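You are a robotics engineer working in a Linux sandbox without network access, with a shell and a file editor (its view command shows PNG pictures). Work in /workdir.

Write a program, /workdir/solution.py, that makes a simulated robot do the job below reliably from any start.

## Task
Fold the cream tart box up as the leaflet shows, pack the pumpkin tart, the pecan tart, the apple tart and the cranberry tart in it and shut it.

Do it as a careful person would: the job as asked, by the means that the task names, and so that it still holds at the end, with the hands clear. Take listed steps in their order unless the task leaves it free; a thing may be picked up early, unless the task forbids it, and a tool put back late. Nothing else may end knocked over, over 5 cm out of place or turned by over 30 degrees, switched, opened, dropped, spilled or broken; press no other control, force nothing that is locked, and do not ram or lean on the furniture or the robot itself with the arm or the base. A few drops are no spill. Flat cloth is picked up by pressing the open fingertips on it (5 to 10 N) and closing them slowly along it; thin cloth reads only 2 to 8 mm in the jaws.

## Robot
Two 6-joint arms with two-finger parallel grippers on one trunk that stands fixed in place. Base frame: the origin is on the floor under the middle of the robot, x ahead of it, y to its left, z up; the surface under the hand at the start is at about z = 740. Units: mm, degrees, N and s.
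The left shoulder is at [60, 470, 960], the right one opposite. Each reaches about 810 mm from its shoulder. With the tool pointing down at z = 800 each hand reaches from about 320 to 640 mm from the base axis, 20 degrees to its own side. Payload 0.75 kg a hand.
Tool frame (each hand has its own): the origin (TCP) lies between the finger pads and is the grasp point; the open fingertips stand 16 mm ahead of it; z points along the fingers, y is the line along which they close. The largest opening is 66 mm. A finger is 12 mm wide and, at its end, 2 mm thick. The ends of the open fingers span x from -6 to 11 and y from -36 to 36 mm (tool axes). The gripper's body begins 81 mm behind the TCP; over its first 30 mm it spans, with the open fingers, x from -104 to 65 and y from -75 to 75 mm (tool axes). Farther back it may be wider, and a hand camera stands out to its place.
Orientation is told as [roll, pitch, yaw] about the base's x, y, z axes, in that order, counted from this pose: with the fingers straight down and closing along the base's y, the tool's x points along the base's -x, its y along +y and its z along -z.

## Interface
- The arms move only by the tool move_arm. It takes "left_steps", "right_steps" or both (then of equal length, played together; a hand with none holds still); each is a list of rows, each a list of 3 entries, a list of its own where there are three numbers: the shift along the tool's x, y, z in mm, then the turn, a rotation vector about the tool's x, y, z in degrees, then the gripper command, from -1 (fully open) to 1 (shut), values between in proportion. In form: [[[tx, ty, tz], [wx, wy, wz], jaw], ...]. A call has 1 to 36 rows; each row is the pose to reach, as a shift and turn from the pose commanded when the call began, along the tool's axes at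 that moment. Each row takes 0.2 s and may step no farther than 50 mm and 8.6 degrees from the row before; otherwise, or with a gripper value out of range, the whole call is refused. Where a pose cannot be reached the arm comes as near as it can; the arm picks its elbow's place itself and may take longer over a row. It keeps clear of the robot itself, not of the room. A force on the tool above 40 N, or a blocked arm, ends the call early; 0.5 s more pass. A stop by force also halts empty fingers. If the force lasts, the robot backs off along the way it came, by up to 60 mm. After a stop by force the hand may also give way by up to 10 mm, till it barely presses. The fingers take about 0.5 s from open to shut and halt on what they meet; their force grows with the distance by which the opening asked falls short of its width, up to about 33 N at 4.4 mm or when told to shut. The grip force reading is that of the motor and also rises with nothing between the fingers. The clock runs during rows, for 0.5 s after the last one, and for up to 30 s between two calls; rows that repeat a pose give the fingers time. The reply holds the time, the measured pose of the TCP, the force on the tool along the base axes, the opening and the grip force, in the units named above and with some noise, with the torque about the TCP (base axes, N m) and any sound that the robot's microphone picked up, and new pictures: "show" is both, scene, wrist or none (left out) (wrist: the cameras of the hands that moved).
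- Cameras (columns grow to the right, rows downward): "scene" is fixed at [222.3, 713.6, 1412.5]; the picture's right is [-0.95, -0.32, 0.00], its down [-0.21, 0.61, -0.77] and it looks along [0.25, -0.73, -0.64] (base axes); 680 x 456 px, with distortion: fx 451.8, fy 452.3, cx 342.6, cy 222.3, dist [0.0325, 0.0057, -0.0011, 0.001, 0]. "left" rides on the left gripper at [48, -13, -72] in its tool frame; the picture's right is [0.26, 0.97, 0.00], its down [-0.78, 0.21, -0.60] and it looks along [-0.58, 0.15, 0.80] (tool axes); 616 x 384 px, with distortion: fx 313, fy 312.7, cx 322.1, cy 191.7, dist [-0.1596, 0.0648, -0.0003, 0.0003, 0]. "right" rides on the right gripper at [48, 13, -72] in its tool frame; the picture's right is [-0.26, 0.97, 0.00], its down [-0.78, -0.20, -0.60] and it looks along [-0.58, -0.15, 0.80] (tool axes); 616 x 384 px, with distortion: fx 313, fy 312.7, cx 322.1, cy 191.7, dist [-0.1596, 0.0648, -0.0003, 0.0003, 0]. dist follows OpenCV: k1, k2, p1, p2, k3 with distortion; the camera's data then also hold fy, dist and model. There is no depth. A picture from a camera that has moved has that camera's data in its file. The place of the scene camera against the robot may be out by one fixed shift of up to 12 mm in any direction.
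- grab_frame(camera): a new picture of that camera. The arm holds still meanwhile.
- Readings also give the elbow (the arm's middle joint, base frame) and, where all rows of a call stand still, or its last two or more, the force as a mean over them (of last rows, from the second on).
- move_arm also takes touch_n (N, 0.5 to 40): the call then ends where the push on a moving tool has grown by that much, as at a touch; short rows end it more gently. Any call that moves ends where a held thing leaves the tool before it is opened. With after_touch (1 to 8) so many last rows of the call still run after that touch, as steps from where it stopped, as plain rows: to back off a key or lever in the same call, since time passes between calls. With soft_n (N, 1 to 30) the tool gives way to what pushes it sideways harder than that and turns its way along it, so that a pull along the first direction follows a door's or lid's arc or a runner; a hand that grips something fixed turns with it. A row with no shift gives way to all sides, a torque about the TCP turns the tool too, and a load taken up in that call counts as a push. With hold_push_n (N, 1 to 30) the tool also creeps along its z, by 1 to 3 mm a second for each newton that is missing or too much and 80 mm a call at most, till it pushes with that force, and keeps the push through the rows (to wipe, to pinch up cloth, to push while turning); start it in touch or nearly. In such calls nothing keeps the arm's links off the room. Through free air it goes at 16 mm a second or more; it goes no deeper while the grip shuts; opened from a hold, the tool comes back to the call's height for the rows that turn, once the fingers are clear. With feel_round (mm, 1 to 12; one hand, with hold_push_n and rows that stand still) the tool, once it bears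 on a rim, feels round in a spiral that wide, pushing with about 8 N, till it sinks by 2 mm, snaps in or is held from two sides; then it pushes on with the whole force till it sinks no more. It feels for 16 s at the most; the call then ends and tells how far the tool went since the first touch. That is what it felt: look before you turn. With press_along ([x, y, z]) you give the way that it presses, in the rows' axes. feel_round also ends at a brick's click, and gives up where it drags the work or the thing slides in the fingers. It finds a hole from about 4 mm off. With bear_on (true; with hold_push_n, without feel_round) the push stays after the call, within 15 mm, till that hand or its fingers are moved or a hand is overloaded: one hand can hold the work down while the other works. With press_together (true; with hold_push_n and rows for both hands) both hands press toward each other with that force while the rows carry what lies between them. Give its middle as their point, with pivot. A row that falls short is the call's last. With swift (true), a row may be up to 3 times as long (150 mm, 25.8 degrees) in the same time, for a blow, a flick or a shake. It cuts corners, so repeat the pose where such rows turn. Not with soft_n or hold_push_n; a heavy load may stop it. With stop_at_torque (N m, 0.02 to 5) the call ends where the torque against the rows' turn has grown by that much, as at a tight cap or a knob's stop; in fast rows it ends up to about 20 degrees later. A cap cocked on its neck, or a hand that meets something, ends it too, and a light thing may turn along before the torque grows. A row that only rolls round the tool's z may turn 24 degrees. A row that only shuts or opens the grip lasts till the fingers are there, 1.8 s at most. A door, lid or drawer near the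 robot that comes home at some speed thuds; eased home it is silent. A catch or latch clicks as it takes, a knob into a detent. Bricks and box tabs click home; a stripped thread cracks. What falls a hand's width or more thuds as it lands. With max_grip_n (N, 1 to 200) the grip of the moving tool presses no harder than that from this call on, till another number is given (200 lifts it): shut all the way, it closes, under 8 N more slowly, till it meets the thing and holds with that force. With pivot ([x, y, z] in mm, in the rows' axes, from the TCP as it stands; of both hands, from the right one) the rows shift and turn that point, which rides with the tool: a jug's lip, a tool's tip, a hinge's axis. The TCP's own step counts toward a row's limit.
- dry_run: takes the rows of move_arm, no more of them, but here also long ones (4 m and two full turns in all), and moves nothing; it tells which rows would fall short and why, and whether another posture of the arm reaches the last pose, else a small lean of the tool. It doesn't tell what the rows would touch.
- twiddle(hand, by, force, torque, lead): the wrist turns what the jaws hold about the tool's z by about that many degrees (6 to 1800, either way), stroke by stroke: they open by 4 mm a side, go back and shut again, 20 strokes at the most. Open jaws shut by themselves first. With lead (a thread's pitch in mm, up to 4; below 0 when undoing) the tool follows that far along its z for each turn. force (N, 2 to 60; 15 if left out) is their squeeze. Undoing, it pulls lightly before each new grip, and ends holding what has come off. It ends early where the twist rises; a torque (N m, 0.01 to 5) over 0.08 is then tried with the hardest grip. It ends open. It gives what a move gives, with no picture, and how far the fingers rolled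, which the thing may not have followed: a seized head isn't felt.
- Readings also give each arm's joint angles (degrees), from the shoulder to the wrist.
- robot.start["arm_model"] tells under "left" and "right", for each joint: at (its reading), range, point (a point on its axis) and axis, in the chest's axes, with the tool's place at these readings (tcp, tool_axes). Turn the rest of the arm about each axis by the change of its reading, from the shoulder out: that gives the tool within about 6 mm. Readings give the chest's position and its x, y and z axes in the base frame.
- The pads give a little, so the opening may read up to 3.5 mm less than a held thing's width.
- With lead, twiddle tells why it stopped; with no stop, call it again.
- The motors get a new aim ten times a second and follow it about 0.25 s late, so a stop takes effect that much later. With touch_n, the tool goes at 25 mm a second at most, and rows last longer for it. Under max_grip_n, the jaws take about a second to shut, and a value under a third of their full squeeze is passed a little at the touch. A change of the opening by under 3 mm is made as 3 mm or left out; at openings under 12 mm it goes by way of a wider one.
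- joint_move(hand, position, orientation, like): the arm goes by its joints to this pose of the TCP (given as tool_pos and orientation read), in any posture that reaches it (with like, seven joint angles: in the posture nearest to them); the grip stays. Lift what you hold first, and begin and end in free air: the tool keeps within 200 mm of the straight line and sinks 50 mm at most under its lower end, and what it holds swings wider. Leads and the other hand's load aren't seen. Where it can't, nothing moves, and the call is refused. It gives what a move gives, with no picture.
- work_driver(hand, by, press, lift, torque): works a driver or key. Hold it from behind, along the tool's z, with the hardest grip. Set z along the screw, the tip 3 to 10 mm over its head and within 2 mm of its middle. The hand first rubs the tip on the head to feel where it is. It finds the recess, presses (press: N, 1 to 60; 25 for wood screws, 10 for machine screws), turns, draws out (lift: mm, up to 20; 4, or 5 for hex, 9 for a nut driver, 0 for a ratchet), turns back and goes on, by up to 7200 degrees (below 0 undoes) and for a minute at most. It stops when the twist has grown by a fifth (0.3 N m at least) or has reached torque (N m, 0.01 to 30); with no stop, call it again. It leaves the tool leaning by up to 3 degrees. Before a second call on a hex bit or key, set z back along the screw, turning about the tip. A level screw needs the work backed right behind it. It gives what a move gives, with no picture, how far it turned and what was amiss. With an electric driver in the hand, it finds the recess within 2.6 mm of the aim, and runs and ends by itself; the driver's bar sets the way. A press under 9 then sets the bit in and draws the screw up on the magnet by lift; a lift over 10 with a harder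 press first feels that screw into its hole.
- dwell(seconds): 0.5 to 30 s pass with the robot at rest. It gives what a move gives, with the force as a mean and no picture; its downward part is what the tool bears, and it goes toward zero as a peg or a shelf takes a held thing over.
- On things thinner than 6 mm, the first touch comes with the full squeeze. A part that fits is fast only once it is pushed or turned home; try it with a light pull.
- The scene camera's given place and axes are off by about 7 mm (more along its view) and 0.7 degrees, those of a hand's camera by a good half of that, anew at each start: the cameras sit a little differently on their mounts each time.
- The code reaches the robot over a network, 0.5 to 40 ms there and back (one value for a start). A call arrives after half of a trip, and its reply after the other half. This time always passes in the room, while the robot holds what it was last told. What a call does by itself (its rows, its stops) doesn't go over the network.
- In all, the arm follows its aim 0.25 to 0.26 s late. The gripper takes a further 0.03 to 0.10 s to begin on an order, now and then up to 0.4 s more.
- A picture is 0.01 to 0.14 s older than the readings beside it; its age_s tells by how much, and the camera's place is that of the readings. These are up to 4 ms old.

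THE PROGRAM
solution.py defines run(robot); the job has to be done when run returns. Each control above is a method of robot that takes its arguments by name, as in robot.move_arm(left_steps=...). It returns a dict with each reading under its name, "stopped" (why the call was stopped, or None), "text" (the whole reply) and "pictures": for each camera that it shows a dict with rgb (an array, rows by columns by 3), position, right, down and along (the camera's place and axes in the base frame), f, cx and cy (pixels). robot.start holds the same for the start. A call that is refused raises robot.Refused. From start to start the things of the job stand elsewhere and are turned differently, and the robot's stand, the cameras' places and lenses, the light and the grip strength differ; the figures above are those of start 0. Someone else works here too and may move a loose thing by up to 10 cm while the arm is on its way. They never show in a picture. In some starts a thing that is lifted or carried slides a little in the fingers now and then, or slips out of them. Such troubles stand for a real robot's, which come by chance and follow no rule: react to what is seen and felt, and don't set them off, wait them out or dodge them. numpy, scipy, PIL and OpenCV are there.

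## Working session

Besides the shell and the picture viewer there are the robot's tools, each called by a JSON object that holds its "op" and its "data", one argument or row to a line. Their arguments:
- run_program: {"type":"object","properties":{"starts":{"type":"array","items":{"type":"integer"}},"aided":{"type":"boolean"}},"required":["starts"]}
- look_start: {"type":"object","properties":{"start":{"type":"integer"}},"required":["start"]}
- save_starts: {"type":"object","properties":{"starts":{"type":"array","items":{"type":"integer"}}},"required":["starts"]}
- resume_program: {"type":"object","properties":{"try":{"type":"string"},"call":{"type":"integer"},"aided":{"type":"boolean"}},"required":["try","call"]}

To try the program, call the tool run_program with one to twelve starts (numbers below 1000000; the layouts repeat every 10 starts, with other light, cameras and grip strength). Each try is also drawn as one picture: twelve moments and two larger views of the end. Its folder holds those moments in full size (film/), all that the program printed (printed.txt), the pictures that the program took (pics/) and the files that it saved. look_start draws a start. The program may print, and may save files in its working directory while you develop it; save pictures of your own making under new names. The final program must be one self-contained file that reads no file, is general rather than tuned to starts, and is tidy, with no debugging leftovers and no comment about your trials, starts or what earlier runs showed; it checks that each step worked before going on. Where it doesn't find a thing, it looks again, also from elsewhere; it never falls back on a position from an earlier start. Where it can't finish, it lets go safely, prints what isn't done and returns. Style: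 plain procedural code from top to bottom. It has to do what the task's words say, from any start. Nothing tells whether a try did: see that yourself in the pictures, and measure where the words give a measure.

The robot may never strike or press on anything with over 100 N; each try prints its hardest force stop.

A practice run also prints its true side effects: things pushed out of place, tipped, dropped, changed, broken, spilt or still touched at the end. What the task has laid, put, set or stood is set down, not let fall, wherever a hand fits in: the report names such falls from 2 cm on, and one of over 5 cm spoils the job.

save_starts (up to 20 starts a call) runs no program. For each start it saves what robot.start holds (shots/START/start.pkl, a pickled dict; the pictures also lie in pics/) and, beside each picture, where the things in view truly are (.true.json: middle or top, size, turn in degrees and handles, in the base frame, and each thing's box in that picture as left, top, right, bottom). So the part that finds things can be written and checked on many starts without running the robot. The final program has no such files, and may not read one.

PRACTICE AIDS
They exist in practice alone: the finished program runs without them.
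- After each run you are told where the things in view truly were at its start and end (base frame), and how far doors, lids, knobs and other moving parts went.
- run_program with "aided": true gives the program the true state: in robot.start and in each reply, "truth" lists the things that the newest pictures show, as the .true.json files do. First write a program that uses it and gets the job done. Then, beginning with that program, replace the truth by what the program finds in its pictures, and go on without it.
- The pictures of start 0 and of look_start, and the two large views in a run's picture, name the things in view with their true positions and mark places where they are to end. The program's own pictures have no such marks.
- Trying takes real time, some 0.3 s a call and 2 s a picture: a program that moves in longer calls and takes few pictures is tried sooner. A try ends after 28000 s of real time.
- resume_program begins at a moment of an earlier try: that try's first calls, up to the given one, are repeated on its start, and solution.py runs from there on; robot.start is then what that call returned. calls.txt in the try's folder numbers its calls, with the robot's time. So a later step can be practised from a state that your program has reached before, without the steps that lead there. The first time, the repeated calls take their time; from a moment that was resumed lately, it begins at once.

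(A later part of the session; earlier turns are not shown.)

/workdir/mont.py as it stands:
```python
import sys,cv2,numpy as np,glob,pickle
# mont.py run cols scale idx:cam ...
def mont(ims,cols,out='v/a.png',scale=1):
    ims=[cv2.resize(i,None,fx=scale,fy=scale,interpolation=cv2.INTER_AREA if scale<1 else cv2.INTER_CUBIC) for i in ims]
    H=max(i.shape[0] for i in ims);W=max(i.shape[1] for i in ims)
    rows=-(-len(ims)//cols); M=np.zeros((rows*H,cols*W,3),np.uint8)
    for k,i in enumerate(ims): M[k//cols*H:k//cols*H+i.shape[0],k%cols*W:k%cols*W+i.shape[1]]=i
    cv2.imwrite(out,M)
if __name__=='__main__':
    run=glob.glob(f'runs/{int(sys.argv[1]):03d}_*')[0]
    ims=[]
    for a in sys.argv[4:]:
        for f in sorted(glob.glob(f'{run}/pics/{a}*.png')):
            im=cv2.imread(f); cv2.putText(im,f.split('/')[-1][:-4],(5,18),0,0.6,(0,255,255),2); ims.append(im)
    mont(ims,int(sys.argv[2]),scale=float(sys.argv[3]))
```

{"op": "run_program", "data": {
  "starts": [3000,3001,3002,3003,3004,3005,3006,3007,3008,3009],
  "aided": false
}}

```text
start 3000: the program ran to its end; ended at 1618 s after 1020 calls; force stops 1, the hardest at 40 N; side effects: none; picture: runs/103_start3000/film.png
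truly, at the start (base frame, mm): cream tart box middle [425.0, 19.0, 741.0], turned 13.0 degrees; pumpkin tart middle [360.0, -273.0, 762.0], turned -77.0 degrees; cream tart box inside top [424.0, 21.0, 743.0], turned 13.0 degrees; pecan tart middle [379.0, -356.0, 762.0], turned -37.0 degrees; apple tart middle [454.0, -252.0, 762.0], turned 3.0 degrees; cranberry tart middle [472.0, -335.0, 762.0], turned 43.0 degrees; cream tart box left side middle [321.0, -5.0, 741.0], turned to 0.0 degrees (shut 90.0, open 0.0); cream tart box left back ear middle [296.0, 99.0, 741.0], turned to 0.0 degrees (shut 90.0, open 0.0); cream tart box back wall middle [400.0, 124.0, 741.0], turned to -0.0 degrees (shut 90.0, open 0.0); cream tart box left front ear middle [345.0, -110.0, 741.0], turned to -0.0 degrees (shut 90.0, open 0.0); cream tart box front wall middle [449.0, -85.0, 741.0], turned to -0.0 degrees (shut 90.0, open 0.0); cream tart box wall top middle [456.0, -113.0, 741.0], turned to -0.0 degrees (shut 90.0, open 0.0); serving board middle [416.0, -304.0, 746.0], turned -77.0 degrees; cream tart box right side middle [529.0, 44.0, 741.0], turned to -0.0 degrees (shut 90.0, open 0.0); cream tart box inner wall middle [463.0, -141.0, 741.0], turned to -0.0 degrees (shut 90.0, open 0.0); cream tart box left lid wing middle [282.0, 204.0, 741.0], turned to 0.0 degrees (shut 90.0, open 0.0)
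truly, at the end (base frame, mm): cream tart box middle [371.0, -52.0, 742.0], turned -5.0 degrees; serving board middle [416.0, -304.0, 746.0], turned -77.0 degrees; cream tart box wall top middle [364.0, -130.0, 792.0], turned to 95.0 degrees (shut 90.0, open 0.0); cream tart box front wall middle [363.0, -134.0, 767.0], turned to 89.5 degrees (shut 90.0, open 0.0); cream tart box inner wall middle [364.0, -127.0, 767.0], turned to 84.2 degrees (shut 90.0, open 0.0); cream tart box lid flap middle [364.0, -122.0, 770.0], turned to 86.8 degrees (shut 90.0, open 0.0); cream tart box lid middle [372.0, -45.0, 792.0], turned to 92.9 degrees (shut 90.0, open 0.0); cream tart box left lid wing middle [296.0, -41.0, 772.0], turned to 92.7 degrees (shut 90.0, open 0.0); cream tart box left side middle [291.0, -45.0, 767.0], turned to 91.4 degrees (shut 90.0, open 0.0); cream tart box left back ear middle [327.0, 30.0, 766.0], turned to 90.6 degrees (shut 90.0, open 0.0); cream tart box right side middle [452.0, -60.0, 767.0], turned to 91.2 degrees (shut 90.0, open 0.0); cream tart box back wall middle [379.0, 30.0, 767.0], turned to 87.6 degrees (shut 90.0, open 0.0)
truly, parts that move: cream tart box left side turns from 90 (shut) to 0 (open) degrees: 0 at the start, 0 to 159 on the way, 91.4 at the end; cream tart box left back ear turns from 90 (shut) to 0 (open) degrees: 0 at the start, -72.4 to 160.3 on the way, 90.6 at the end; cream tart box back wall turns from 90 (shut) to 0 (open) degrees: -0 at the start, -0.1 to 90.5 on the way, 87.6 at the end; cream tart box left front ear turns from 90 (shut) to 0 (open) degrees: -0 at the start, -72.5 to 154.3 on the way, 89.6 at the end; cream tart box front wall turns from 90 (shut) to 0 (open) degrees: -0 at the start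, -0.1 to 90.5 on the way, 89.5 at the end; cream tart box wall top turns from 90 (shut) to 0 (open) degrees: -0 at the start, -0 to 140.3 on the way, 95 at the end; cream tart box right side turns from 90 (shut) to 0 (open) degrees: -0 at the start, -0 to 159.2 on the way, 91.2 at the end; cream tart box inner wall turns from 90 (shut) to 0 (open) degrees: -0 at the start, -0 to 109.4 on the way, 84.2 at the end
The box is folded, packed and shut.

start 3001: the program ran to its end; ended at 1547 s after 981 calls; force stops 0; side effects: none; picture: runs/103_start3001/film.png
truly, at the start (base frame, mm): cream tart box middle [472.0, 46.0, 741.0], turned -2.0 degrees; pumpkin tart middle [427.0, -244.0, 762.0], turned -94.0 degrees; cream tart box inside top [472.0, 47.0, 743.0], turned -2.0 degrees; pecan tart middle [422.0, -330.0, 762.0], turned -54.0 degrees; apple tart middle [523.0, -250.0, 762.0], turned -14.0 degrees; cranberry tart middle [517.0, -336.0, 762.0], turned 26.0 degrees; cream tart box left side middle [364.0, 50.0, 741.0], turned to -0.0 degrees (shut 90.0, open 0.0); cream tart box left front ear middle [361.0, -58.0, 741.0], turned to -0.0 degrees (shut 90.0, open 0.0); cream tart box left back ear middle [369.0, 156.0, 741.0], turned to 0.0 degrees (shut 90.0, open 0.0); serving board middle [472.0, -290.0, 746.0], turned -94.0 degrees; cream tart box front wall middle [467.0, -62.0, 741.0], turned to -0.0 degrees (shut 90.0, open 0.0); cream tart box back wall middle [476.0, 153.0, 741.0], turned to -0.0 degrees (shut 90.0, open 0.0); cream tart box wall top middle [466.0, -91.0, 741.0], turned to -0.0 degrees (shut 90.0, open 0.0); cream tart box inner wall middle [465.0, -119.0, 741.0], turned to -0.0 degrees (shut 90.0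, open 0.0); cream tart box left lid wing middle [383.0, 262.0, 741.0], turned to 0.0 degrees (shut 90.0, open 0.0); cream tart box right side middle [579.0, 41.0, 741.0], turned to -0.0 degrees (shut 90.0, open 0.0)
truly, at the end (base frame, mm): serving board middle [472.0, -290.0, 746.0], turned -94.0 degrees; cream tart box wall top middle [355.0, -102.0, 792.0], turned to 95.0 degrees (shut 90.0, open 0.0); cream tart box front wall middle [354.0, -105.0, 767.0], turned to 89.5 degrees (shut 90.0, open 0.0); cream tart box lid flap middle [357.0, -94.0, 773.0], turned to 87.7 degrees (shut 90.0, open 0.0); cream tart box inner wall middle [356.0, -98.0, 767.0], turned to 84.2 degrees (shut 90.0, open 0.0); cream tart box left back ear middle [351.0, 63.0, 767.0], turned to 90.1 degrees (shut 90.0, open 0.0); cream tart box lid middle [380.0, -20.0, 793.0], turned to 92.0 degrees (shut 90.0, open 0.0); cream tart box back wall middle [402.0, 52.0, 767.0], turned to 87.5 degrees (shut 90.0, open 0.0); cream tart box right side middle [455.0, -51.0, 767.0], turned to 91.4 degrees (shut 90.0, open 0.0); cream tart box left lid wing middle [305.0, 0.0, 774.0], turned to 90.4 degrees (shut 90.0, open 0.0); cream tart box left side middle [300.0, -3.0, 767.0], turned to 91.0 degrees (shut 90.0, open 0.0)
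truly, parts that move: cream tart box left side turns from 90 (shut) to 0 (open) degrees: -0 at the start, -0 to 159.3 on the way, 91 at the end; cream tart box left front ear turns from 90 (shut) to 0 (open) degrees: -0 at the start, -73.3 to 159 on the way, 89.6 at the end; cream tart box left back ear turns from 90 (shut) to 0 (open) degrees: 0 at the start, -73.2 to 160 on the way, 90.1 at the end; cream tart box front wall turns from 90 (shut) to 0 (open) degrees: -0 at the start, -0.1 to 89.9 on the way, 89.5 at the end; cream tart box back wall turns from 90 (shut) to 0 (open) degrees: -0 at the start, -0.4 to 90.5 on the way, 87.5 at the end; cream tart box wall top turns from 90 (shut) to 0 (open) degrees: -0 at the start, -0 to 132.9 on the way, 95 at the end; cream tart box inner wall turns from 90 (shut) to 0 (open) degrees: -0 at the start, -0.1 to 109.4 on the way, 84.2 at the end; cream tart box left lid wing turns from 90 (shut) to 0 (open) degrees: 0 at the start, -0.1 to 153.9 on the way, 90.4 at the end
The box is folded, packed and shut.

start 3002: the program ran to its end; ended at 1527 s after 936 calls; force stops 0; side effects: none; picture: runs/103_start3002/film.png
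truly, at the start (base frame, mm): cream tart box middle [482.0, 13.0, 741.0], turned 14.0 degrees; pumpkin tart middle [403.0, -270.0, 762.0], turned -68.0 degrees; cream tart box inside top [482.0, 15.0, 743.0], turned 14.0 degrees; pecan tart middle [436.0, -350.0, 762.0], turned -28.0 degrees; apple tart middle [492.0, -234.0, 762.0], turned 12.0 degrees; cranberry tart middle [524.0, -313.0, 762.0], turned 52.0 degrees; cream tart box left side middle [379.0, -13.0, 741.0], turned to -0.0 degrees (shut 90.0, open 0.0); cream tart box left back ear middle [352.0, 90.0, 741.0], turned to 0.0 degrees (shut 90.0, open 0.0); cream tart box left front ear middle [405.0, -118.0, 741.0], turned to -0.0 degrees (shut 90.0, open 0.0); cream tart box left lid wing middle [336.0, 195.0, 741.0], turned to 0.0 degrees (shut 90.0, open 0.0); cream tart box back wall middle [456.0, 117.0, 741.0], turned to -0.0 degrees (shut 90.0, open 0.0); cream tart box front wall middle [509.0, -91.0, 741.0], turned to -0.0 degrees (shut 90.0, open 0.0); cream tart box wall top middle [516.0, -119.0, 741.0], turned to -0.0 degrees (shut 90.0, open 0.0); serving board middle [464.0, -292.0, 746.0], turned -68.0 degrees; cream tart box lid middle [430.0, 216.0, 741.0], turned to 0.0 degrees (shut 90.0, open 0.0); cream tart box inner wall middle [523.0, -146.0, 741.0], turned to -0.0 degrees (shut 90.0, open 0.0)
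truly, at the end (base frame, mm): cream tart box middle [383.0, -45.0, 742.0], turned -5.0 degrees; serving board middle [464.0, -292.0, 746.0], turned -68.0 degrees; cream tart box wall top middle [376.0, -123.0, 792.0], turned to 95.0 degrees (shut 90.0, open 0.0); cream tart box front wall middle [375.0, -126.0, 767.0], turned to 89.5 degrees (shut 90.0, open 0.0); cream tart box inner wall middle [376.0, -119.0, 767.0], turned to 84.2 degrees (shut 90.0, open 0.0); cream tart box lid flap middle [376.0, -115.0, 770.0], turned to 86.8 degrees (shut 90.0, open 0.0); cream tart box lid middle [383.0, -38.0, 792.0], turned to 93.0 degrees (shut 90.0, open 0.0); cream tart box left lid wing middle [307.0, -34.0, 772.0], turned to 91.0 degrees (shut 90.0, open 0.0); cream tart box left side middle [302.0, -38.0, 767.0], turned to 91.4 degrees (shut 90.0, open 0.0); cream tart box right side middle [463.0, -52.0, 767.0], turned to 91.3 degrees (shut 90.0, open 0.0); cream tart box back wall middle [390.0, 37.0, 767.0], turned to 87.6 degrees (shut 90.0, open 0.0)
truly, parts that move: cream tart box left side turns from 90 (shut) to 0 (open) degrees: -0 at the start, -0 to 159.5 on the way, 91.4 at the end; cream tart box left back ear turns from 90 (shut) to 0 (open) degrees: 0 at the start, -73.8 to 157.9 on the way, 90 at the end; cream tart box left front ear turns from 90 (shut) to 0 (open) degrees: -0 at the start, -73.9 to 158.3 on the way, 89.6 at the end; cream tart box left lid wing turns from 90 (shut) to 0 (open) degrees: 0 at the start, 0 to 154.9 on the way, 91 at the end; cream tart box back wall turns from 90 (shut) to 0 (open) degrees: -0 at the start, -0.7 to 90.5 on the way, 87.6 at the end; cream tart box front wall turns from 90 (shut) to 0 (open) degrees: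 -0 at the start, -0.5 to 89.9 on the way, 89.5 at the end; cream tart box wall top turns from 90 (shut) to 0 (open) degrees: -0 at the start, -0 to 131.8 on the way, 95 at the end; cream tart box lid turns from 90 (shut) to 0 (open) degrees: 0 at the start, -0.6 to 93 on the way, 93 at the end
The box is folded, packed and shut.

start 3003: the program ran to its end; ended at 1468 s after 901 calls; force stops 0; side effects: none; picture: runs/103_start3003/film.png
truly, at the start (base frame, mm): cream tart box middle [424.0, 103.0, 741.0], turned 24.0 degrees; pumpkin tart middle [367.0, -231.0, 762.0], turned -102.0 degrees; cream tart box inside top [423.0, 105.0, 743.0], turned 24.0 degrees; pecan tart middle [349.0, -315.0, 762.0], turned -62.0 degrees; apple tart middle [461.0, -252.0, 762.0], turned -22.0 degrees; cranberry tart middle [442.0, -336.0, 762.0], turned 18.0 degrees; cream tart box left side middle [326.0, 59.0, 741.0], turned to -0.0 degrees (shut 90.0, open 0.0); cream tart box left back ear middle [282.0, 156.0, 741.0], turned to 0.0 degrees (shut 90.0, open 0.0); cream tart box left front ear middle [371.0, -39.0, 741.0], turned to -0.0 degrees (shut 90.0, open 0.0); serving board middle [405.0, -283.0, 746.0], turned -102.0 degrees; cream tart box back wall middle [379.0, 201.0, 741.0], turned to -0.0 degrees (shut 90.0, open 0.0); cream tart box front wall middle [468.0, 5.0, 741.0], turned to -0.0 degrees (shut 90.0, open 0.0); cream tart box wall top middle [480.0, -21.0, 741.0], turned to -0.0 degrees (shut 90.0, open 0.0); cream tart box left lid wing middle [248.0, 256.0, 741.0], turned to 0.0 degrees (shut 90.0, open 0.0); cream tart box inner wall middle [492.0, -47.0, 741.0], turned to -0.0 degrees (shut 90.0, open 0.0); cream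 tart box lid middle [337.0, 294.0, 741.0], turned to 0.0 degrees (shut 90.0, open 0.0)
truly, at the end (base frame, mm): serving board middle [405.0, -283.0, 746.0], turned -102.0 degrees; cream tart box wall top middle [349.0, -133.0, 792.0], turned to 95.1 degrees (shut 90.0, open 0.0); cream tart box front wall middle [349.0, -136.0, 767.0], turned to 89.5 degrees (shut 90.0, open 0.0); cream tart box inner wall middle [350.0, -129.0, 767.0], turned to 84.1 degrees (shut 90.0, open 0.0); cream tart box lid flap middle [350.0, -125.0, 768.0], turned to 86.1 degrees (shut 90.0, open 0.0); cream tart box lid middle [360.0, -48.0, 791.0], turned to 93.6 degrees (shut 90.0, open 0.0); cream tart box right lid wing middle [436.0, -60.0, 771.0], turned to 90.6 degrees (shut 90.0, open 0.0); cream tart box right side middle [439.0, -65.0, 767.0], turned to 91.4 degrees (shut 90.0, open 0.0); cream tart box left lid wing middle [283.0, -41.0, 771.0], turned to 90.9 degrees (shut 90.0, open 0.0); cream tart box left side middle [278.0, -45.0, 767.0], turned to 91.1 degrees (shut 90.0, open 0.0); cream tart box back wall middle [369.0, 27.0, 767.0], turned to 87.6 degrees (shut 90.0, open 0.0)
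truly, parts that move: cream tart box left side turns from 90 (shut) to 0 (open) degrees: -0 at the start, -0 to 158.2 on the way, 91.1 at the end; cream tart box left back ear turns from 90 (shut) to 0 (open) degrees: 0 at the start, -70 to 156.3 on the way, 89.5 at the end; cream tart box left front ear turns from 90 (shut) to 0 (open) degrees: -0 at the start, -70 to 155.2 on the way, 89.6 at the end; cream tart box back wall turns from 90 (shut) to 0 (open) degrees: -0 at the start, -0.3 to 90.5 on the way, 87.6 at the end; cream tart box front wall turns from 90 (shut) to 0 (open) degrees: -0 at the start, -0.1 to 90.5 on the way, 89.5 at the end; cream tart box wall top turns from 90 (shut) to 0 (open) degrees: -0 at the start, -0 to 127.8 on the way, 95.1 at the end; cream tart box left lid wing turns from 90 (shut) to 0 (open) degrees: 0 at the start, 0 to 154.8 on the way, 90.9 at the end; cream tart box inner wall turns from 90 (shut) to 0 (open) degrees: -0 at the start, -0 to 106.8 on the way, 84.1 at the end
The box is folded, packed and shut.

start 3004: the program ran to its end; ended at 1518 s after 948 calls; force stops 0; side effects: none; picture: runs/103_start3004/film.png
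truly, at the start (base frame, mm): cream tart box middle [465.0, 39.0, 741.0], turned 0.0 degrees; pumpkin tart middle [364.0, -298.0, 762.0], turned -77.0 degrees; cream tart box inside top [465.0, 40.0, 743.0], turned 0.0 degrees; pecan tart middle [382.0, -382.0, 762.0], turned -37.0 degrees; apple tart middle [457.0, -277.0, 762.0], turned 3.0 degrees; cranberry tart middle [476.0, -361.0, 762.0], turned 43.0 degrees; cream tart box left side middle [357.0, 40.0, 741.0], turned to -0.0 degrees (shut 90.0, open 0.0); cream tart box left front ear middle [357.0, -68.0, 741.0], turned to -0.0 degrees (shut 90.0, open 0.0); cream tart box left back ear middle [358.0, 146.0, 741.0], turned to 0.0 degrees (shut 90.0, open 0.0); cream tart box front wall middle [464.0, -69.0, 741.0], turned to -0.0 degrees (shut 90.0, open 0.0); cream tart box wall top middle [463.0, -97.0, 741.0], turned to -0.0 degrees (shut 90.0, open 0.0); serving board middle [420.0, -329.0, 746.0], turned -77.0 degrees; cream tart box inner wall middle [463.0, -126.0, 741.0], turned to -0.0 degrees (shut 90.0, open 0.0); cream tart box back wall middle [465.0, 146.0, 741.0], turned to -0.0 degrees (shut 90.0, open 0.0); cream tart box left lid wing middle [370.0, 252.0, 741.0], turned to 0.0 degrees (shut 90.0, open 0.0); cream tart box right side middle [572.0, 38.0, 741.0], turned to -0.0 degrees (shut 90.0, open 0.0)
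truly, at the end (base frame, mm): cream tart box middle [382.0, -53.0, 742.0], turned 5.0 degrees; serving board middle [420.0, -329.0, 746.0], turned -77.0 degrees; cream tart box wall top middle [390.0, -131.0, 792.0], turned to 94.9 degrees (shut 90.0, open 0.0); cream tart box front wall middle [390.0, -134.0, 767.0], turned to 89.5 degrees (shut 90.0, open 0.0); cream tart box lid flap middle [389.0, -123.0, 772.0], turned to 87.5 degrees (shut 90.0, open 0.0); cream tart box inner wall middle [389.0, -127.0, 767.0], turned to 84.3 degrees (shut 90.0, open 0.0); cream tart box lid middle [382.0, -46.0, 793.0], turned to 92.1 degrees (shut 90.0, open 0.0); cream tart box left lid wing middle [306.0, -57.0, 773.0], turned to 92.5 degrees (shut 90.0, open 0.0); cream tart box left side middle [302.0, -61.0, 767.0], turned to 91.0 degrees (shut 90.0, open 0.0); cream tart box back wall middle [374.0, 29.0, 767.0], turned to 87.5 degrees (shut 90.0, open 0.0); cream tart box right lid wing middle [458.0, -42.0, 773.0], turned to 92.4 degrees (shut 90.0, open 0.0); cream tart box right side middle [463.0, -45.0, 767.0], turned to 90.9 degrees (shut 90.0, open 0.0)
truly, parts that move: cream tart box left side turns from 90 (shut) to 0 (open) degrees: -0 at the start, -0 to 159.1 on the way, 91 at the end; cream tart box left front ear turns from 90 (shut) to 0 (open) degrees: -0 at the start, -72.8 to 160.3 on the way, 89.6 at the end; cream tart box left back ear turns from 90 (shut) to 0 (open) degrees: 0 at the start, -72.7 to 160.8 on the way, 90.3 at the end; cream tart box front wall turns from 90 (shut) to 0 (open) degrees: -0 at the start, -0.6 to 90.5 on the way, 89.5 at the end; cream tart box wall top turns from 90 (shut) to 0 (open) degrees: -0 at the start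, -0 to 135.5 on the way, 94.9 at the end; cream tart box inner wall turns from 90 (shut) to 0 (open) degrees: -0 at the start, -0 to 108.2 on the way, 84.3 at the end; cream tart box back wall turns from 90 (shut) to 0 (open) degrees: -0 at the start, -0.7 to 90.5 on the way, 87.5 at the end; cream tart box left lid wing turns from 90 (shut) to 0 (open) degrees: 0 at the start, -0.9 to 157 on the way, 92.5 at the end
The box is folded, packed and shut.

start 3005: the program ran to its end; ended at 1705 s after 1109 calls; force stops 0; side effects: none; picture: runs/103_start3005/film.png
truly, at the start (base frame, mm): cream tart box middle [314.0, 139.0, 741.0], turned 15.0 degrees; pumpkin tart middle [510.0, -91.0, 762.0], turned -43.0 degrees; cream tart box inside top [314.0, 140.0, 743.0], turned 15.0 degrees; pecan tart middle [573.0, -149.0, 762.0], turned -3.0 degrees; apple tart middle [575.0, -20.0, 762.0], turned 37.0 degrees; cranberry tart middle [638.0, -78.0, 762.0], turned 77.0 degrees; cream tart box front wall middle [342.0, 35.0, 741.0], turned to -0.0 degrees (shut 90.0, open 0.0); cream tart box right side middle [417.0, 167.0, 741.0], turned to -0.0 degrees (shut 90.0, open 0.0); cream tart box wall top middle [350.0, 7.0, 741.0], turned to -0.0 degrees (shut 90.0, open 0.0); cream tart box left side middle [211.0, 110.0, 741.0], turned to -0.0 degrees (shut 90.0, open 0.0); cream tart box right front ear middle [446.0, 63.0, 741.0], turned to -0.0 degrees (shut 90.0, open 0.0); cream tart box inner wall middle [358.0, -20.0, 741.0], turned to 0.0 degrees (shut 90.0, open 0.0); cream tart box back wall middle [286.0, 242.0, 741.0], turned to -0.0 degrees (shut 90.0, open 0.0); cream tart box left front ear middle [239.0, 7.0, 741.0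], turned to -0.0 degrees (shut 90.0, open 0.0); cream tart box right back ear middle [389.0, 270.0, 741.0], turned to 0.0 degrees (shut 90.0, open 0.0); cream tart box left back ear middle [183.0, 213.0, 741.0], turned to 0.0 degrees (shut 90.0, open 0.0)
truly, at the end (base frame, mm): cream tart box middle [379.0, 19.0, 742.0], turned 20.0 degrees; pumpkin tart middle [361.0, -19.0, 753.0], turned -135.0 degrees; box leaflet middle [606.0, 402.0, 873.0], turned -57.0 degrees; cream tart box back wall middle [351.0, 97.0, 767.0], turned to 87.5 degrees (shut 90.0, open 0.0); cream tart box wall top middle [406.0, -55.0, 792.0], turned to 94.9 degrees (shut 90.0, open 0.0); cream tart box lid middle [377.0, 26.0, 793.0], turned to 92.0 degrees (shut 90.0, open 0.0); cream tart box front wall middle [407.0, -58.0, 767.0], turned to 89.5 degrees (shut 90.0, open 0.0); cream tart box lid flap middle [403.0, -47.0, 773.0], turned to 87.6 degrees (shut 90.0, open 0.0); cream tart box inner wall middle [404.0, -51.0, 767.0], turned to 84.3 degrees (shut 90.0, open 0.0); cream tart box right lid wing middle [449.0, 48.0, 774.0], turned to 93.0 degrees (shut 90.0, open 0.0); cream tart box right side middle [456.0, 47.0, 767.0], turned to 89.9 degrees (shut 90.0, open 0.0); cream tart box left side middle [303.0, -9.0, 767.0], turned to 91.5 degrees (shut 90.0, open 0.0); cream tart box left lid wing middle [306.0, -4.0, 774.0], turned to 91.0 degrees (shut 90.0, open 0.0)
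truly, parts that move: cream tart box front wall turns from 90 (shut) to 0 (open) degrees: -0 at the start, -0.1 to 89.9 on the way, 89.5 at the end; cream tart box right side turns from 90 (shut) to 0 (open) degrees: -0 at the start, -0 to 159.2 on the way, 89.9 at the end; cream tart box wall top turns from 90 (shut) to 0 (open) degrees: -0 at the start, -0 to 115.8 on the way, 94.9 at the end; cream tart box left side turns from 90 (shut) to 0 (open) degrees: -0 at the start, -0 to 159.2 on the way, 91.5 at the end; cream tart box right front ear turns from 90 (shut) to 0 (open) degrees: -0 at the start, -73.1 to 150 on the way, 89.6 at the end; cream tart box inner wall turns from 90 (shut) to 0 (open) degrees: 0 at the start, 0 to 109.2 on the way, 84.3 at the end; cream tart box back wall turns from 90 (shut) to 0 (open) degrees: -0 at the start, -0.3 to 90.5 on the way, 87.5 at the end; cream tart box left front ear turns from 90 (shut) to 0 (open) degrees: -0 at the start, -72.9 to 157.2 on the way, 89.6 at the end
Trying to pack the pumpkin tart: the pumpkin tart is not where it was.
The box is folded, packed and shut.

start 3006: the program ran to its end; ended at 1770 s after 1122 calls; force stops 0; side effects: none; picture: runs/103_start3006/film.png
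truly, at the start (base frame, mm): cream tart box middle [419.0, 138.0, 741.0], turned 62.0 degrees; pumpkin tart middle [526.0, -133.0, 762.0], turned -38.0 degrees; cream tart box inside top [418.0, 139.0, 743.0], turned 62.0 degrees; pecan tart middle [594.0, -185.0, 762.0], turned 2.0 degrees; apple tart middle [585.0, -57.0, 762.0], turned 42.0 degrees; cranberry tart middle [653.0, -109.0, 762.0], turned 82.0 degrees; cream tart box back wall middle [325.0, 188.0, 741.0], turned to -0.0 degrees (shut 90.0, open 0.0); cream tart box right back ear middle [375.0, 283.0, 741.0], turned to 0.0 degrees (shut 90.0, open 0.0); cream tart box right side middle [470.0, 233.0, 741.0], turned to -0.0 degrees (shut 90.0, open 0.0); cream tart box left back ear middle [275.0, 94.0, 741.0], turned to 0.0 degrees (shut 90.0, open 0.0); cream tart box left side middle [369.0, 43.0, 741.0], turned to -0.0 degrees (shut 90.0, open 0.0); cream tart box lid middle [234.0, 236.0, 741.0], turned to 0.0 degrees (shut 90.0, open 0.0); cream tart box right lid wing middle [277.0, 323.0, 741.0], turned to 0.0 degrees (shut 90.0, open 0.0); cream tart box front wall middle [514.0, 88.0, 741.0], turned to -0.0 degrees (shut 90.0, open 0.0); cream tart box left lid wing middle [186.0, 152.0, 741.0], turned to 0.0 degrees (shut 90.0, open 0.0); cream tart box right front ear middle [564.0, 182.0, 741.0], turned to -0.0 degrees (shut 90.0, open 0.0)
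truly, at the end (base frame, mm): cream tart box middle [384.0, -1.0, 742.0], turned 7.0 degrees; box leaflet middle [607.0, 453.0, 873.0], turned -49.0 degrees; cream tart box wall top middle [393.0, -79.0, 792.0], turned to 94.9 degrees (shut 90.0, open 0.0); cream tart box back wall middle [374.0, 81.0, 767.0], turned to 87.6 degrees (shut 90.0, open 0.0); cream tart box front wall middle [393.0, -82.0, 767.0], turned to 89.5 degrees (shut 90.0, open 0.0); cream tart box left back ear middle [323.0, 71.0, 766.0], turned to 90.0 degrees (shut 90.0, open 0.0); cream tart box inner wall middle [392.0, -75.0, 767.0], turned to 84.2 degrees (shut 90.0, open 0.0); cream tart box lid flap middle [392.0, -70.0, 770.0], turned to 86.8 degrees (shut 90.0, open 0.0); cream tart box lid middle [383.0, 6.0, 792.0], turned to 92.9 degrees (shut 90.0, open 0.0); cream tart box left side middle [303.0, -10.0, 767.0], turned to 91.3 degrees (shut 90.0, open 0.0); cream tart box left lid wing middle [307.0, -6.0, 772.0], turned to 90.2 degrees (shut 90.0, open 0.0); serving board middle [589.0, -121.0, 746.0], turned -38.0 degrees; cream tart box right side middle [465.0, 9.0, 767.0], turned to 89.8 degrees (shut 90.0, open 0.0)
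truly, parts that move: cream tart box back wall turns from 90 (shut) to 0 (open) degrees: -0 at the start, -1.1 to 90.5 on the way, 87.6 at the end; cream tart box right back ear turns from 90 (shut) to 0 (open) degrees: 0 at the start, -75.2 to 158.8 on the way, 89.5 at the end; cream tart box right side turns from 90 (shut) to 0 (open) degrees: -0 at the start, -0 to 159.9 on the way, 89.8 at the end; cream tart box left back ear turns from 90 (shut) to 0 (open) degrees: 0 at the start, -69.1 to 158 on the way, 90 at the end; cream tart box left side turns from 90 (shut) to 0 (open) degrees: -0 at the start, -0 to 158 on the way, 91.3 at the end; cream tart box lid turns from 90 (shut) to 0 (open) degrees: 0 at the start, -0.7 to 92.9 on the way, 92.9 at the end; cream tart box right lid wing turns from 90 (shut) to 0 (open) degrees: 0 at the start, -0.5 to 156.7 on the way, 92.6 at the end; cream tart box front wall turns from 90 (shut) to 0 (open) degrees: -0 at the start, -0.3 to 90.5 on the way, 89.5 at the end
Trying to pack the pumpkin tart: the pumpkin tart is not where it was.
The box is folded, packed and shut.

start 3007: the program ran to its end; ended at 1675 s after 1044 calls; force stops 0; side effects: none; picture: runs/103_start3007/film.png
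truly, at the start (base frame, mm): cream tart box middle [403.0, 24.0, 741.0], turned -10.0 degrees; pumpkin tart middle [439.0, -222.0, 762.0], turned -102.0 degrees; cream tart box inside top [404.0, 25.0, 743.0], turned -10.0 degrees; pecan tart middle [421.0, -306.0, 762.0], turned -62.0 degrees; apple tart middle [533.0, -242.0, 762.0], turned -22.0 degrees; cranberry tart middle [515.0, -326.0, 762.0], turned 18.0 degrees; cream tart box left side middle [298.0, 42.0, 741.0], turned to -0.0 degrees (shut 90.0, open 0.0); cream tart box left front ear middle [280.0, -64.0, 741.0], turned to -0.0 degrees (shut 90.0, open 0.0); serving board middle [477.0, -274.0, 746.0], turned -102.0 degrees; cream tart box front wall middle [385.0, -82.0, 741.0], turned to -0.0 degrees (shut 90.0, open 0.0); cream tart box wall top middle [380.0, -110.0, 741.0], turned to -0.0 degrees (shut 90.0, open 0.0); cream tart box left back ear middle [316.0, 147.0, 741.0], turned to 0.0 degrees (shut 90.0, open 0.0); cream tart box inner wall middle [376.0, -139.0, 741.0], turned to -0.0 degrees (shut 90.0, open 0.0); cream tart box back wall middle [421.0, 130.0, 741.0], turned to -0.0 degrees (shut 90.0, open 0.0); cream tart box right side middle [509.0, 6.0, 741.0], turned to -0.0 degrees (shut 90.0, open 0.0); cream tart box right front ear middle [491.0, -100.0, 741.0], turned to -0.0 degrees (shut 90.0, open 0.0)
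truly, at the end (base frame, mm): cream tart box wall top middle [349.0, -129.0, 792.0], turned to 95.0 degrees (shut 90.0, open 0.0); serving board middle [477.0, -274.0, 746.0], turned -102.0 degrees; cream tart box front wall middle [348.0, -132.0, 767.0], turned to 89.5 degrees (shut 90.0, open 0.0); cream tart box lid flap middle [350.0, -121.0, 772.0], turned to 87.5 degrees (shut 90.0, open 0.0); cream tart box inner wall middle [349.0, -125.0, 767.0], turned to 84.2 degrees (shut 90.0, open 0.0); cream tart box lid middle [358.0, -44.0, 793.0], turned to 92.2 degrees (shut 90.0, open 0.0); cream tart box left lid wing middle [282.0, -39.0, 773.0], turned to 93.0 degrees (shut 90.0, open 0.0); cream tart box right side middle [438.0, -60.0, 767.0], turned to 90.3 degrees (shut 90.0, open 0.0); cream tart box left side middle [276.0, -42.0, 767.0], turned to 90.4 degrees (shut 90.0, open 0.0); cream tart box left back ear middle [313.0, 33.0, 767.0], turned to 89.7 degrees (shut 90.0, open 0.0); cream tart box back wall middle [366.0, 31.0, 767.0], turned to 87.5 degrees (shut 90.0, open 0.0)
truly, parts that move: cream tart box left side turns from 90 (shut) to 0 (open) degrees: -0 at the start, -0 to 156.4 on the way, 90.4 at the end; cream tart box left front ear turns from 90 (shut) to 0 (open) degrees: -0 at the start, -64.3 to 152.5 on the way, 89.6 at the end; cream tart box front wall turns from 90 (shut) to 0 (open) degrees: -0 at the start, -0.3 to 90.4 on the way, 89.5 at the end; cream tart box wall top turns from 90 (shut) to 0 (open) degrees: -0 at the start, -2.3 to 132.3 on the way, 95 at the end; cream tart box left back ear turns from 90 (shut) to 0 (open) degrees: 0 at the start, -58 to 158.2 on the way, 89.7 at the end; cream tart box inner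 wall turns from 90 (shut) to 0 (open) degrees: -0 at the start, -0 to 108.3 on the way, 84.2 at the end; cream tart box back wall turns from 90 (shut) to 0 (open) degrees: -0 at the start, -0.7 to 90.5 on the way, 87.5 at the end; cream tart box right side turns from 90 (shut) to 0 (open) degrees: -0 at the start, -0 to 159.3 on the way, 90.3 at the end
The box is folded, packed and shut.

start 3008: the program ran to its end; ended at 1736 s after 1093 calls; force stops 0; side effects: none; picture: runs/103_start3008/film.png
truly, at the start (base frame, mm): cream tart box middle [424.0, 155.0, 741.0], turned 68.0 degrees; pumpkin tart middle [530.0, -94.0, 762.0], turned -49.0 degrees; cream tart box inside top [422.0, 155.0, 743.0], turned 68.0 degrees; pecan tart middle [587.0, -159.0, 762.0], turned -9.0 degrees; apple tart middle [602.0, -31.0, 762.0], turned 31.0 degrees; cranberry tart middle [659.0, -95.0, 762.0], turned 71.0 degrees; cream tart box left back ear middle [284.0, 97.0, 741.0], turned to 0.0 degrees (shut 90.0, open 0.0); cream tart box left side middle [383.0, 56.0, 741.0], turned to -0.0 degrees (shut 90.0, open 0.0); cream tart box back wall middle [324.0, 196.0, 741.0], turned to -0.0 degrees (shut 90.0, open 0.0); cream tart box left lid wing middle [190.0, 147.0, 741.0], turned to 0.0 degrees (shut 90.0, open 0.0); cream tart box lid middle [230.0, 235.0, 741.0], turned to 0.0 degrees (shut 90.0, open 0.0); cream tart box left front ear middle [482.0, 15.0, 741.0], turned to -0.0 degrees (shut 90.0, open 0.0); cream tart box front wall middle [523.0, 114.0, 741.0], turned to -0.0 degrees (shut 90.0, open 0.0); cream tart box right back ear middle [366.0, 294.0, 741.0], turned to 0.0 degrees (shut 90.0, open 0.0); cream tart box right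 side middle [465.0, 254.0, 741.0], turned to -0.0 degrees (shut 90.0, open 0.0); cream tart box wall top middle [549.0, 102.0, 741.0], turned to -0.0 degrees (shut 90.0, open 0.0)
truly, at the end (base frame, mm): cream tart box middle [375.0, 41.0, 742.0], turned 8.0 degrees; cream tart box back wall middle [364.0, 123.0, 767.0], turned to 87.6 degrees (shut 90.0, open 0.0); cream tart box left back ear middle [312.0, 111.0, 767.0], turned to 90.0 degrees (shut 90.0, open 0.0); box leaflet middle [626.0, 359.0, 873.0], turned -55.0 degrees; cream tart box lid middle [374.0, 48.0, 791.0], turned to 93.5 degrees (shut 90.0, open 0.0); cream tart box wall top middle [386.0, -37.0, 792.0], turned to 95.0 degrees (shut 90.0, open 0.0); cream tart box front wall middle [386.0, -40.0, 767.0], turned to 89.5 degrees (shut 90.0, open 0.0); cream tart box left lid wing middle [299.0, 35.0, 771.0], turned to 92.4 degrees (shut 90.0, open 0.0); cream tart box inner wall middle [385.0, -33.0, 767.0], turned to 84.2 degrees (shut 90.0, open 0.0); cream tart box left side middle [295.0, 30.0, 767.0], turned to 90.3 degrees (shut 90.0, open 0.0); cream tart box lid flap middle [385.0, -28.0, 769.0], turned to 86.3 degrees (shut 90.0, open 0.0); cream tart box right side middle [456.0, 52.0, 767.0], turned to 89.8 degrees (shut 90.0, open 0.0)
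truly, parts that move: cream tart box left back ear turns from 90 (shut) to 0 (open) degrees: 0 at the start, -69.1 to 162.7 on the way, 90 at the end; cream tart box left side turns from 90 (shut) to 0 (open) degrees: -0 at the start, -0 to 158 on the way, 90.3 at the end; cream tart box back wall turns from 90 (shut) to 0 (open) degrees: -0 at the start, -0.6 to 90.6 on the way, 87.6 at the end; cream tart box left lid wing turns from 90 (shut) to 0 (open) degrees: 0 at the start, 0 to 156.9 on the way, 92.4 at the end; cream tart box lid turns from 90 (shut) to 0 (open) degrees: 0 at the start, 0 to 93.5 on the way, 93.5 at the end; cream tart box left front ear turns from 90 (shut) to 0 (open) degrees: -0 at the start, -69.1 to 154.4 on the way, 89.6 at the end; cream tart box front wall turns from 90 (shut) to 0 (open) degrees: -0 at the start, -1.7 to 90.5 on the way, 89.5 at the end; cream tart box right back ear turns from 90 (shut) to 0 (open) degrees: 0 at the start, -74.8 to 160.9 on the way, 89.8 at the end
The box is folded, packed and shut.

start 3009: the program ran to its end; ended at 1478 s after 924 calls; force stops 0; side effects: none; picture: runs/103_start3009/film.png
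truly, at the start (base frame, mm): cream tart box middle [448.0, 56.0, 741.0], turned 19.0 degrees; pumpkin tart middle [365.0, -245.0, 762.0], turned -96.0 degrees; cream tart box inside top [447.0, 57.0, 743.0], turned 19.0 degrees; pecan tart middle [356.0, -330.0, 762.0], turned -56.0 degrees; apple tart middle [460.0, -255.0, 762.0], turned -16.0 degrees; cranberry tart middle [451.0, -340.0, 762.0], turned 24.0 degrees; serving board middle [408.0, -292.0, 746.0], turned -96.0 degrees; cream tart box left side middle [347.0, 20.0, 741.0], turned to -0.0 degrees (shut 90.0, open 0.0); cream tart box left back ear middle [311.0, 121.0, 741.0], turned to 0.0 degrees (shut 90.0, open 0.0); cream tart box left front ear middle [383.0, -81.0, 741.0], turned to -0.0 degrees (shut 90.0, open 0.0); cream tart box back wall middle [412.0, 157.0, 741.0], turned to -0.0 degrees (shut 90.0, open 0.0); cream tart box front wall middle [483.0, -46.0, 741.0], turned to -0.0 degrees (shut 90.0, open 0.0); cream tart box left lid wing middle [286.0, 224.0, 741.0], turned to 0.0 degrees (shut 90.0, open 0.0); cream tart box wall top middle [493.0, -73.0, 741.0], turned to -0.0 degrees (shut 90.0, open 0.0); cream tart box inner wall middle [502.0, -100.0, 741.0], turned to -0.0 degrees (shut 90.0, open 0.0); cream tart box lid middle [378.0, 253.0, 741.0], turned to 0.0 degrees (shut 90.0, open 0.0)
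truly, at the end (base frame, mm): serving board middle [408.0, -292.0, 746.0], turned -96.0 degrees; cream tart box wall top middle [387.0, -135.0, 792.0], turned to 91.7 degrees (shut 90.0, open 0.0); cream tart box front wall middle [387.0, -138.0, 767.0], turned to 89.5 degrees (shut 90.0, open 0.0); cream tart box inner wall middle [386.0, -131.0, 767.0], turned to 87.5 degrees (shut 90.0, open 0.0); cream tart box lid flap middle [386.0, -127.0, 768.0], turned to 86.2 degrees (shut 90.0, open 0.0); cream tart box lid middle [377.0, -50.0, 791.0], turned to 93.5 degrees (shut 90.0, open 0.0); cream tart box left side middle [297.0, -66.0, 767.0], turned to 91.2 degrees (shut 90.0, open 0.0); cream tart box left lid wing middle [302.0, -61.0, 771.0], turned to 92.6 degrees (shut 90.0, open 0.0); cream tart box back wall middle [369.0, 25.0, 767.0], turned to 87.6 degrees (shut 90.0, open 0.0); cream tart box right side middle [459.0, -48.0, 767.0], turned to 90.1 degrees (shut 90.0, open 0.0)
truly, parts that move: cream tart box left side turns from 90 (shut) to 0 (open) degrees: -0 at the start, -0 to 158.8 on the way, 91.2 at the end; cream tart box left back ear turns from 90 (shut) to 0 (open) degrees: 0 at the start, -71.7 to 158.9 on the way, 90.1 at the end; cream tart box left front ear turns from 90 (shut) to 0 (open) degrees: -0 at the start, -71.7 to 155.9 on the way, 89.6 at the end; cream tart box back wall turns from 90 (shut) to 0 (open) degrees: -0 at the start, -1.7 to 90.5 on the way, 87.6 at the end; cream tart box front wall turns from 90 (shut) to 0 (open) degrees: -0 at the start, -0.1 to 90.5 on the way, 89.5 at the end; cream tart box left lid wing turns from 90 (shut) to 0 (open) degrees: 0 at the start, -0.2 to 157.3 on the way, 92.6 at the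 end; cream tart box wall top turns from 90 (shut) to 0 (open) degrees: -0 at the start, -0 to 98.3 on the way, 91.7 at the end; cream tart box inner wall turns from 90 (shut) to 0 (open) degrees: -0 at the start, -0.1 to 110.1 on the way, 87.5 at the end
The box is folded, packed and shut.
```

```bash
cd /workdir && cp solution.py v/final_103.py && cat t71.py && python t71.py 103 0.6 -5 -4 -2 -1 && ls v/e*.png
```

```text
import sys,glob,cv2
from mont import mont
pre=sys.argv[1]; idx=[int(a) for a in sys.argv[3:]]
for part,runs in enumerate((sorted(glob.glob(f'runs/{pre}*'))[:5],sorted(glob.glob(f'runs/{pre}*'))[5:])):
    ims=[]
    for run in runs:
        P=sorted(glob.glob(run+'/pics/*.png'),key=lambda p:int(p.split('/')[-1].split('_')[0]))
        for i in idx:
            im=cv2.imread(P[i]); cv2.putText(im,run[-4:]+' '+P[i].split('/')[-1][:-4],(5,25),0,0.8,(0,255,255),2); ims.append(im)
    mont(ims,len(idx),out=f'v/e{part}.png',scale=float(sys.argv[2]))
v/e0.png
v/e1.png
```

View /workdir/v/e0.png

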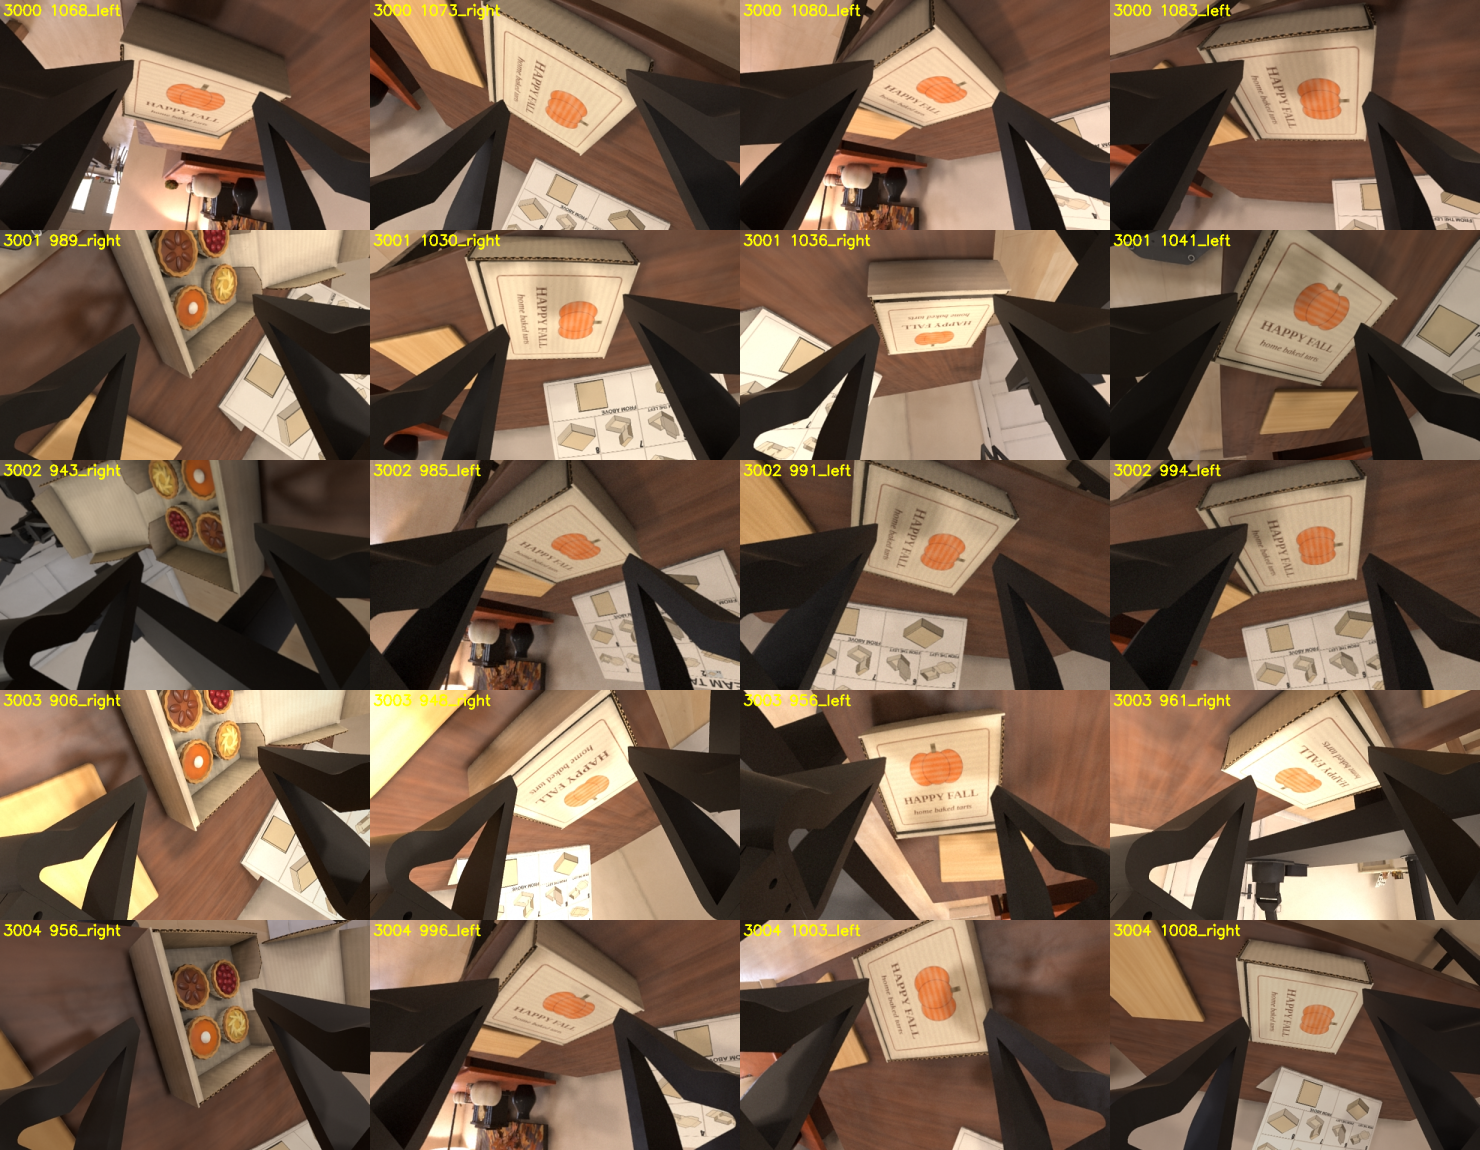

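View /workdir/v/e1.png

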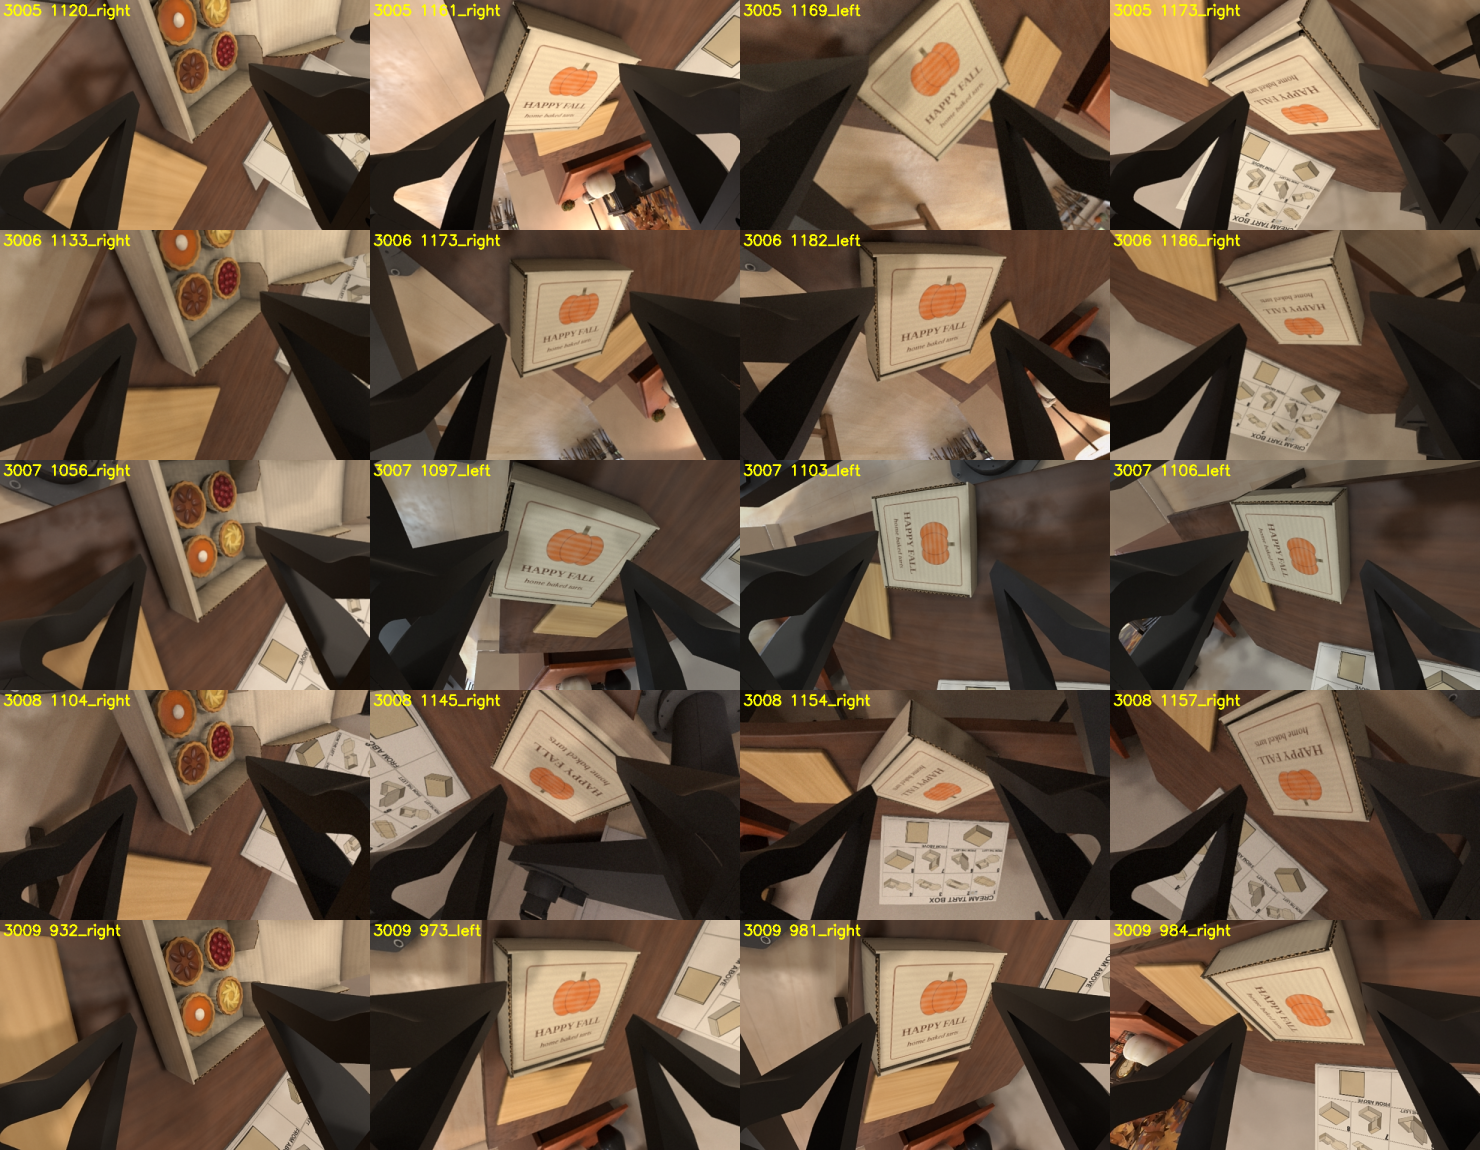

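```bash
cd /workdir && python - <<'E'
import glob,cv2
from mont import mont
ims=[]
for run in ['runs/103_start3000']:
    P=sorted(glob.glob(run+'/pics/*.png'),key=lambda p:int(p.split('/')[-1].split('_')[0]))
    for i in range(-12,-4):
        im=cv2.imread(P[i]); cv2.putText(im,run[-4:]+' '+P[i].split('/')[-1][:-4],(5,25),0,0.8,(0,255,255),2); ims.append(im)
mont(ims,4,out='v/e2.png',scale=0.6)
E
for r in runs/103_*; do echo $r; ls $r | tr '\n' ' '; echo; grep -n -i "click\|thud\|slid\|left the tool\|stop" $r/calls.txt | head -12 | cut -c1-220; done; head -5 runs/103_start3009/calls.txt | cut -c1-300
```

```text
runs/103_start3000
calls.txt film film.png pics printed.txt solution.py 
runs/103_start3001
calls.txt film film.png pics printed.txt solution.py 
runs/103_start3002
calls.txt film film.png pics printed.txt solution.py 
runs/103_start3003
calls.txt film film.png pics printed.txt solution.py 
runs/103_start3004
calls.txt film film.png pics printed.txt solution.py 
runs/103_start3005
calls.txt film film.png pics printed.txt solution.py 
runs/103_start3006
calls.txt film film.png pics printed.txt solution.py 
runs/103_start3007
calls.txt film film.png pics printed.txt solution.py 
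runs/103_start3008
calls.txt film film.png pics printed.txt solution.py 
runs/103_start3009
calls.txt film film.png pics printed.txt solution.py 
1 1.2 s joint_move
2 3.5 s joint_move
3 4.5 s dwell
4 4.5 s grab_frame
5 5.9 s joint_move
```

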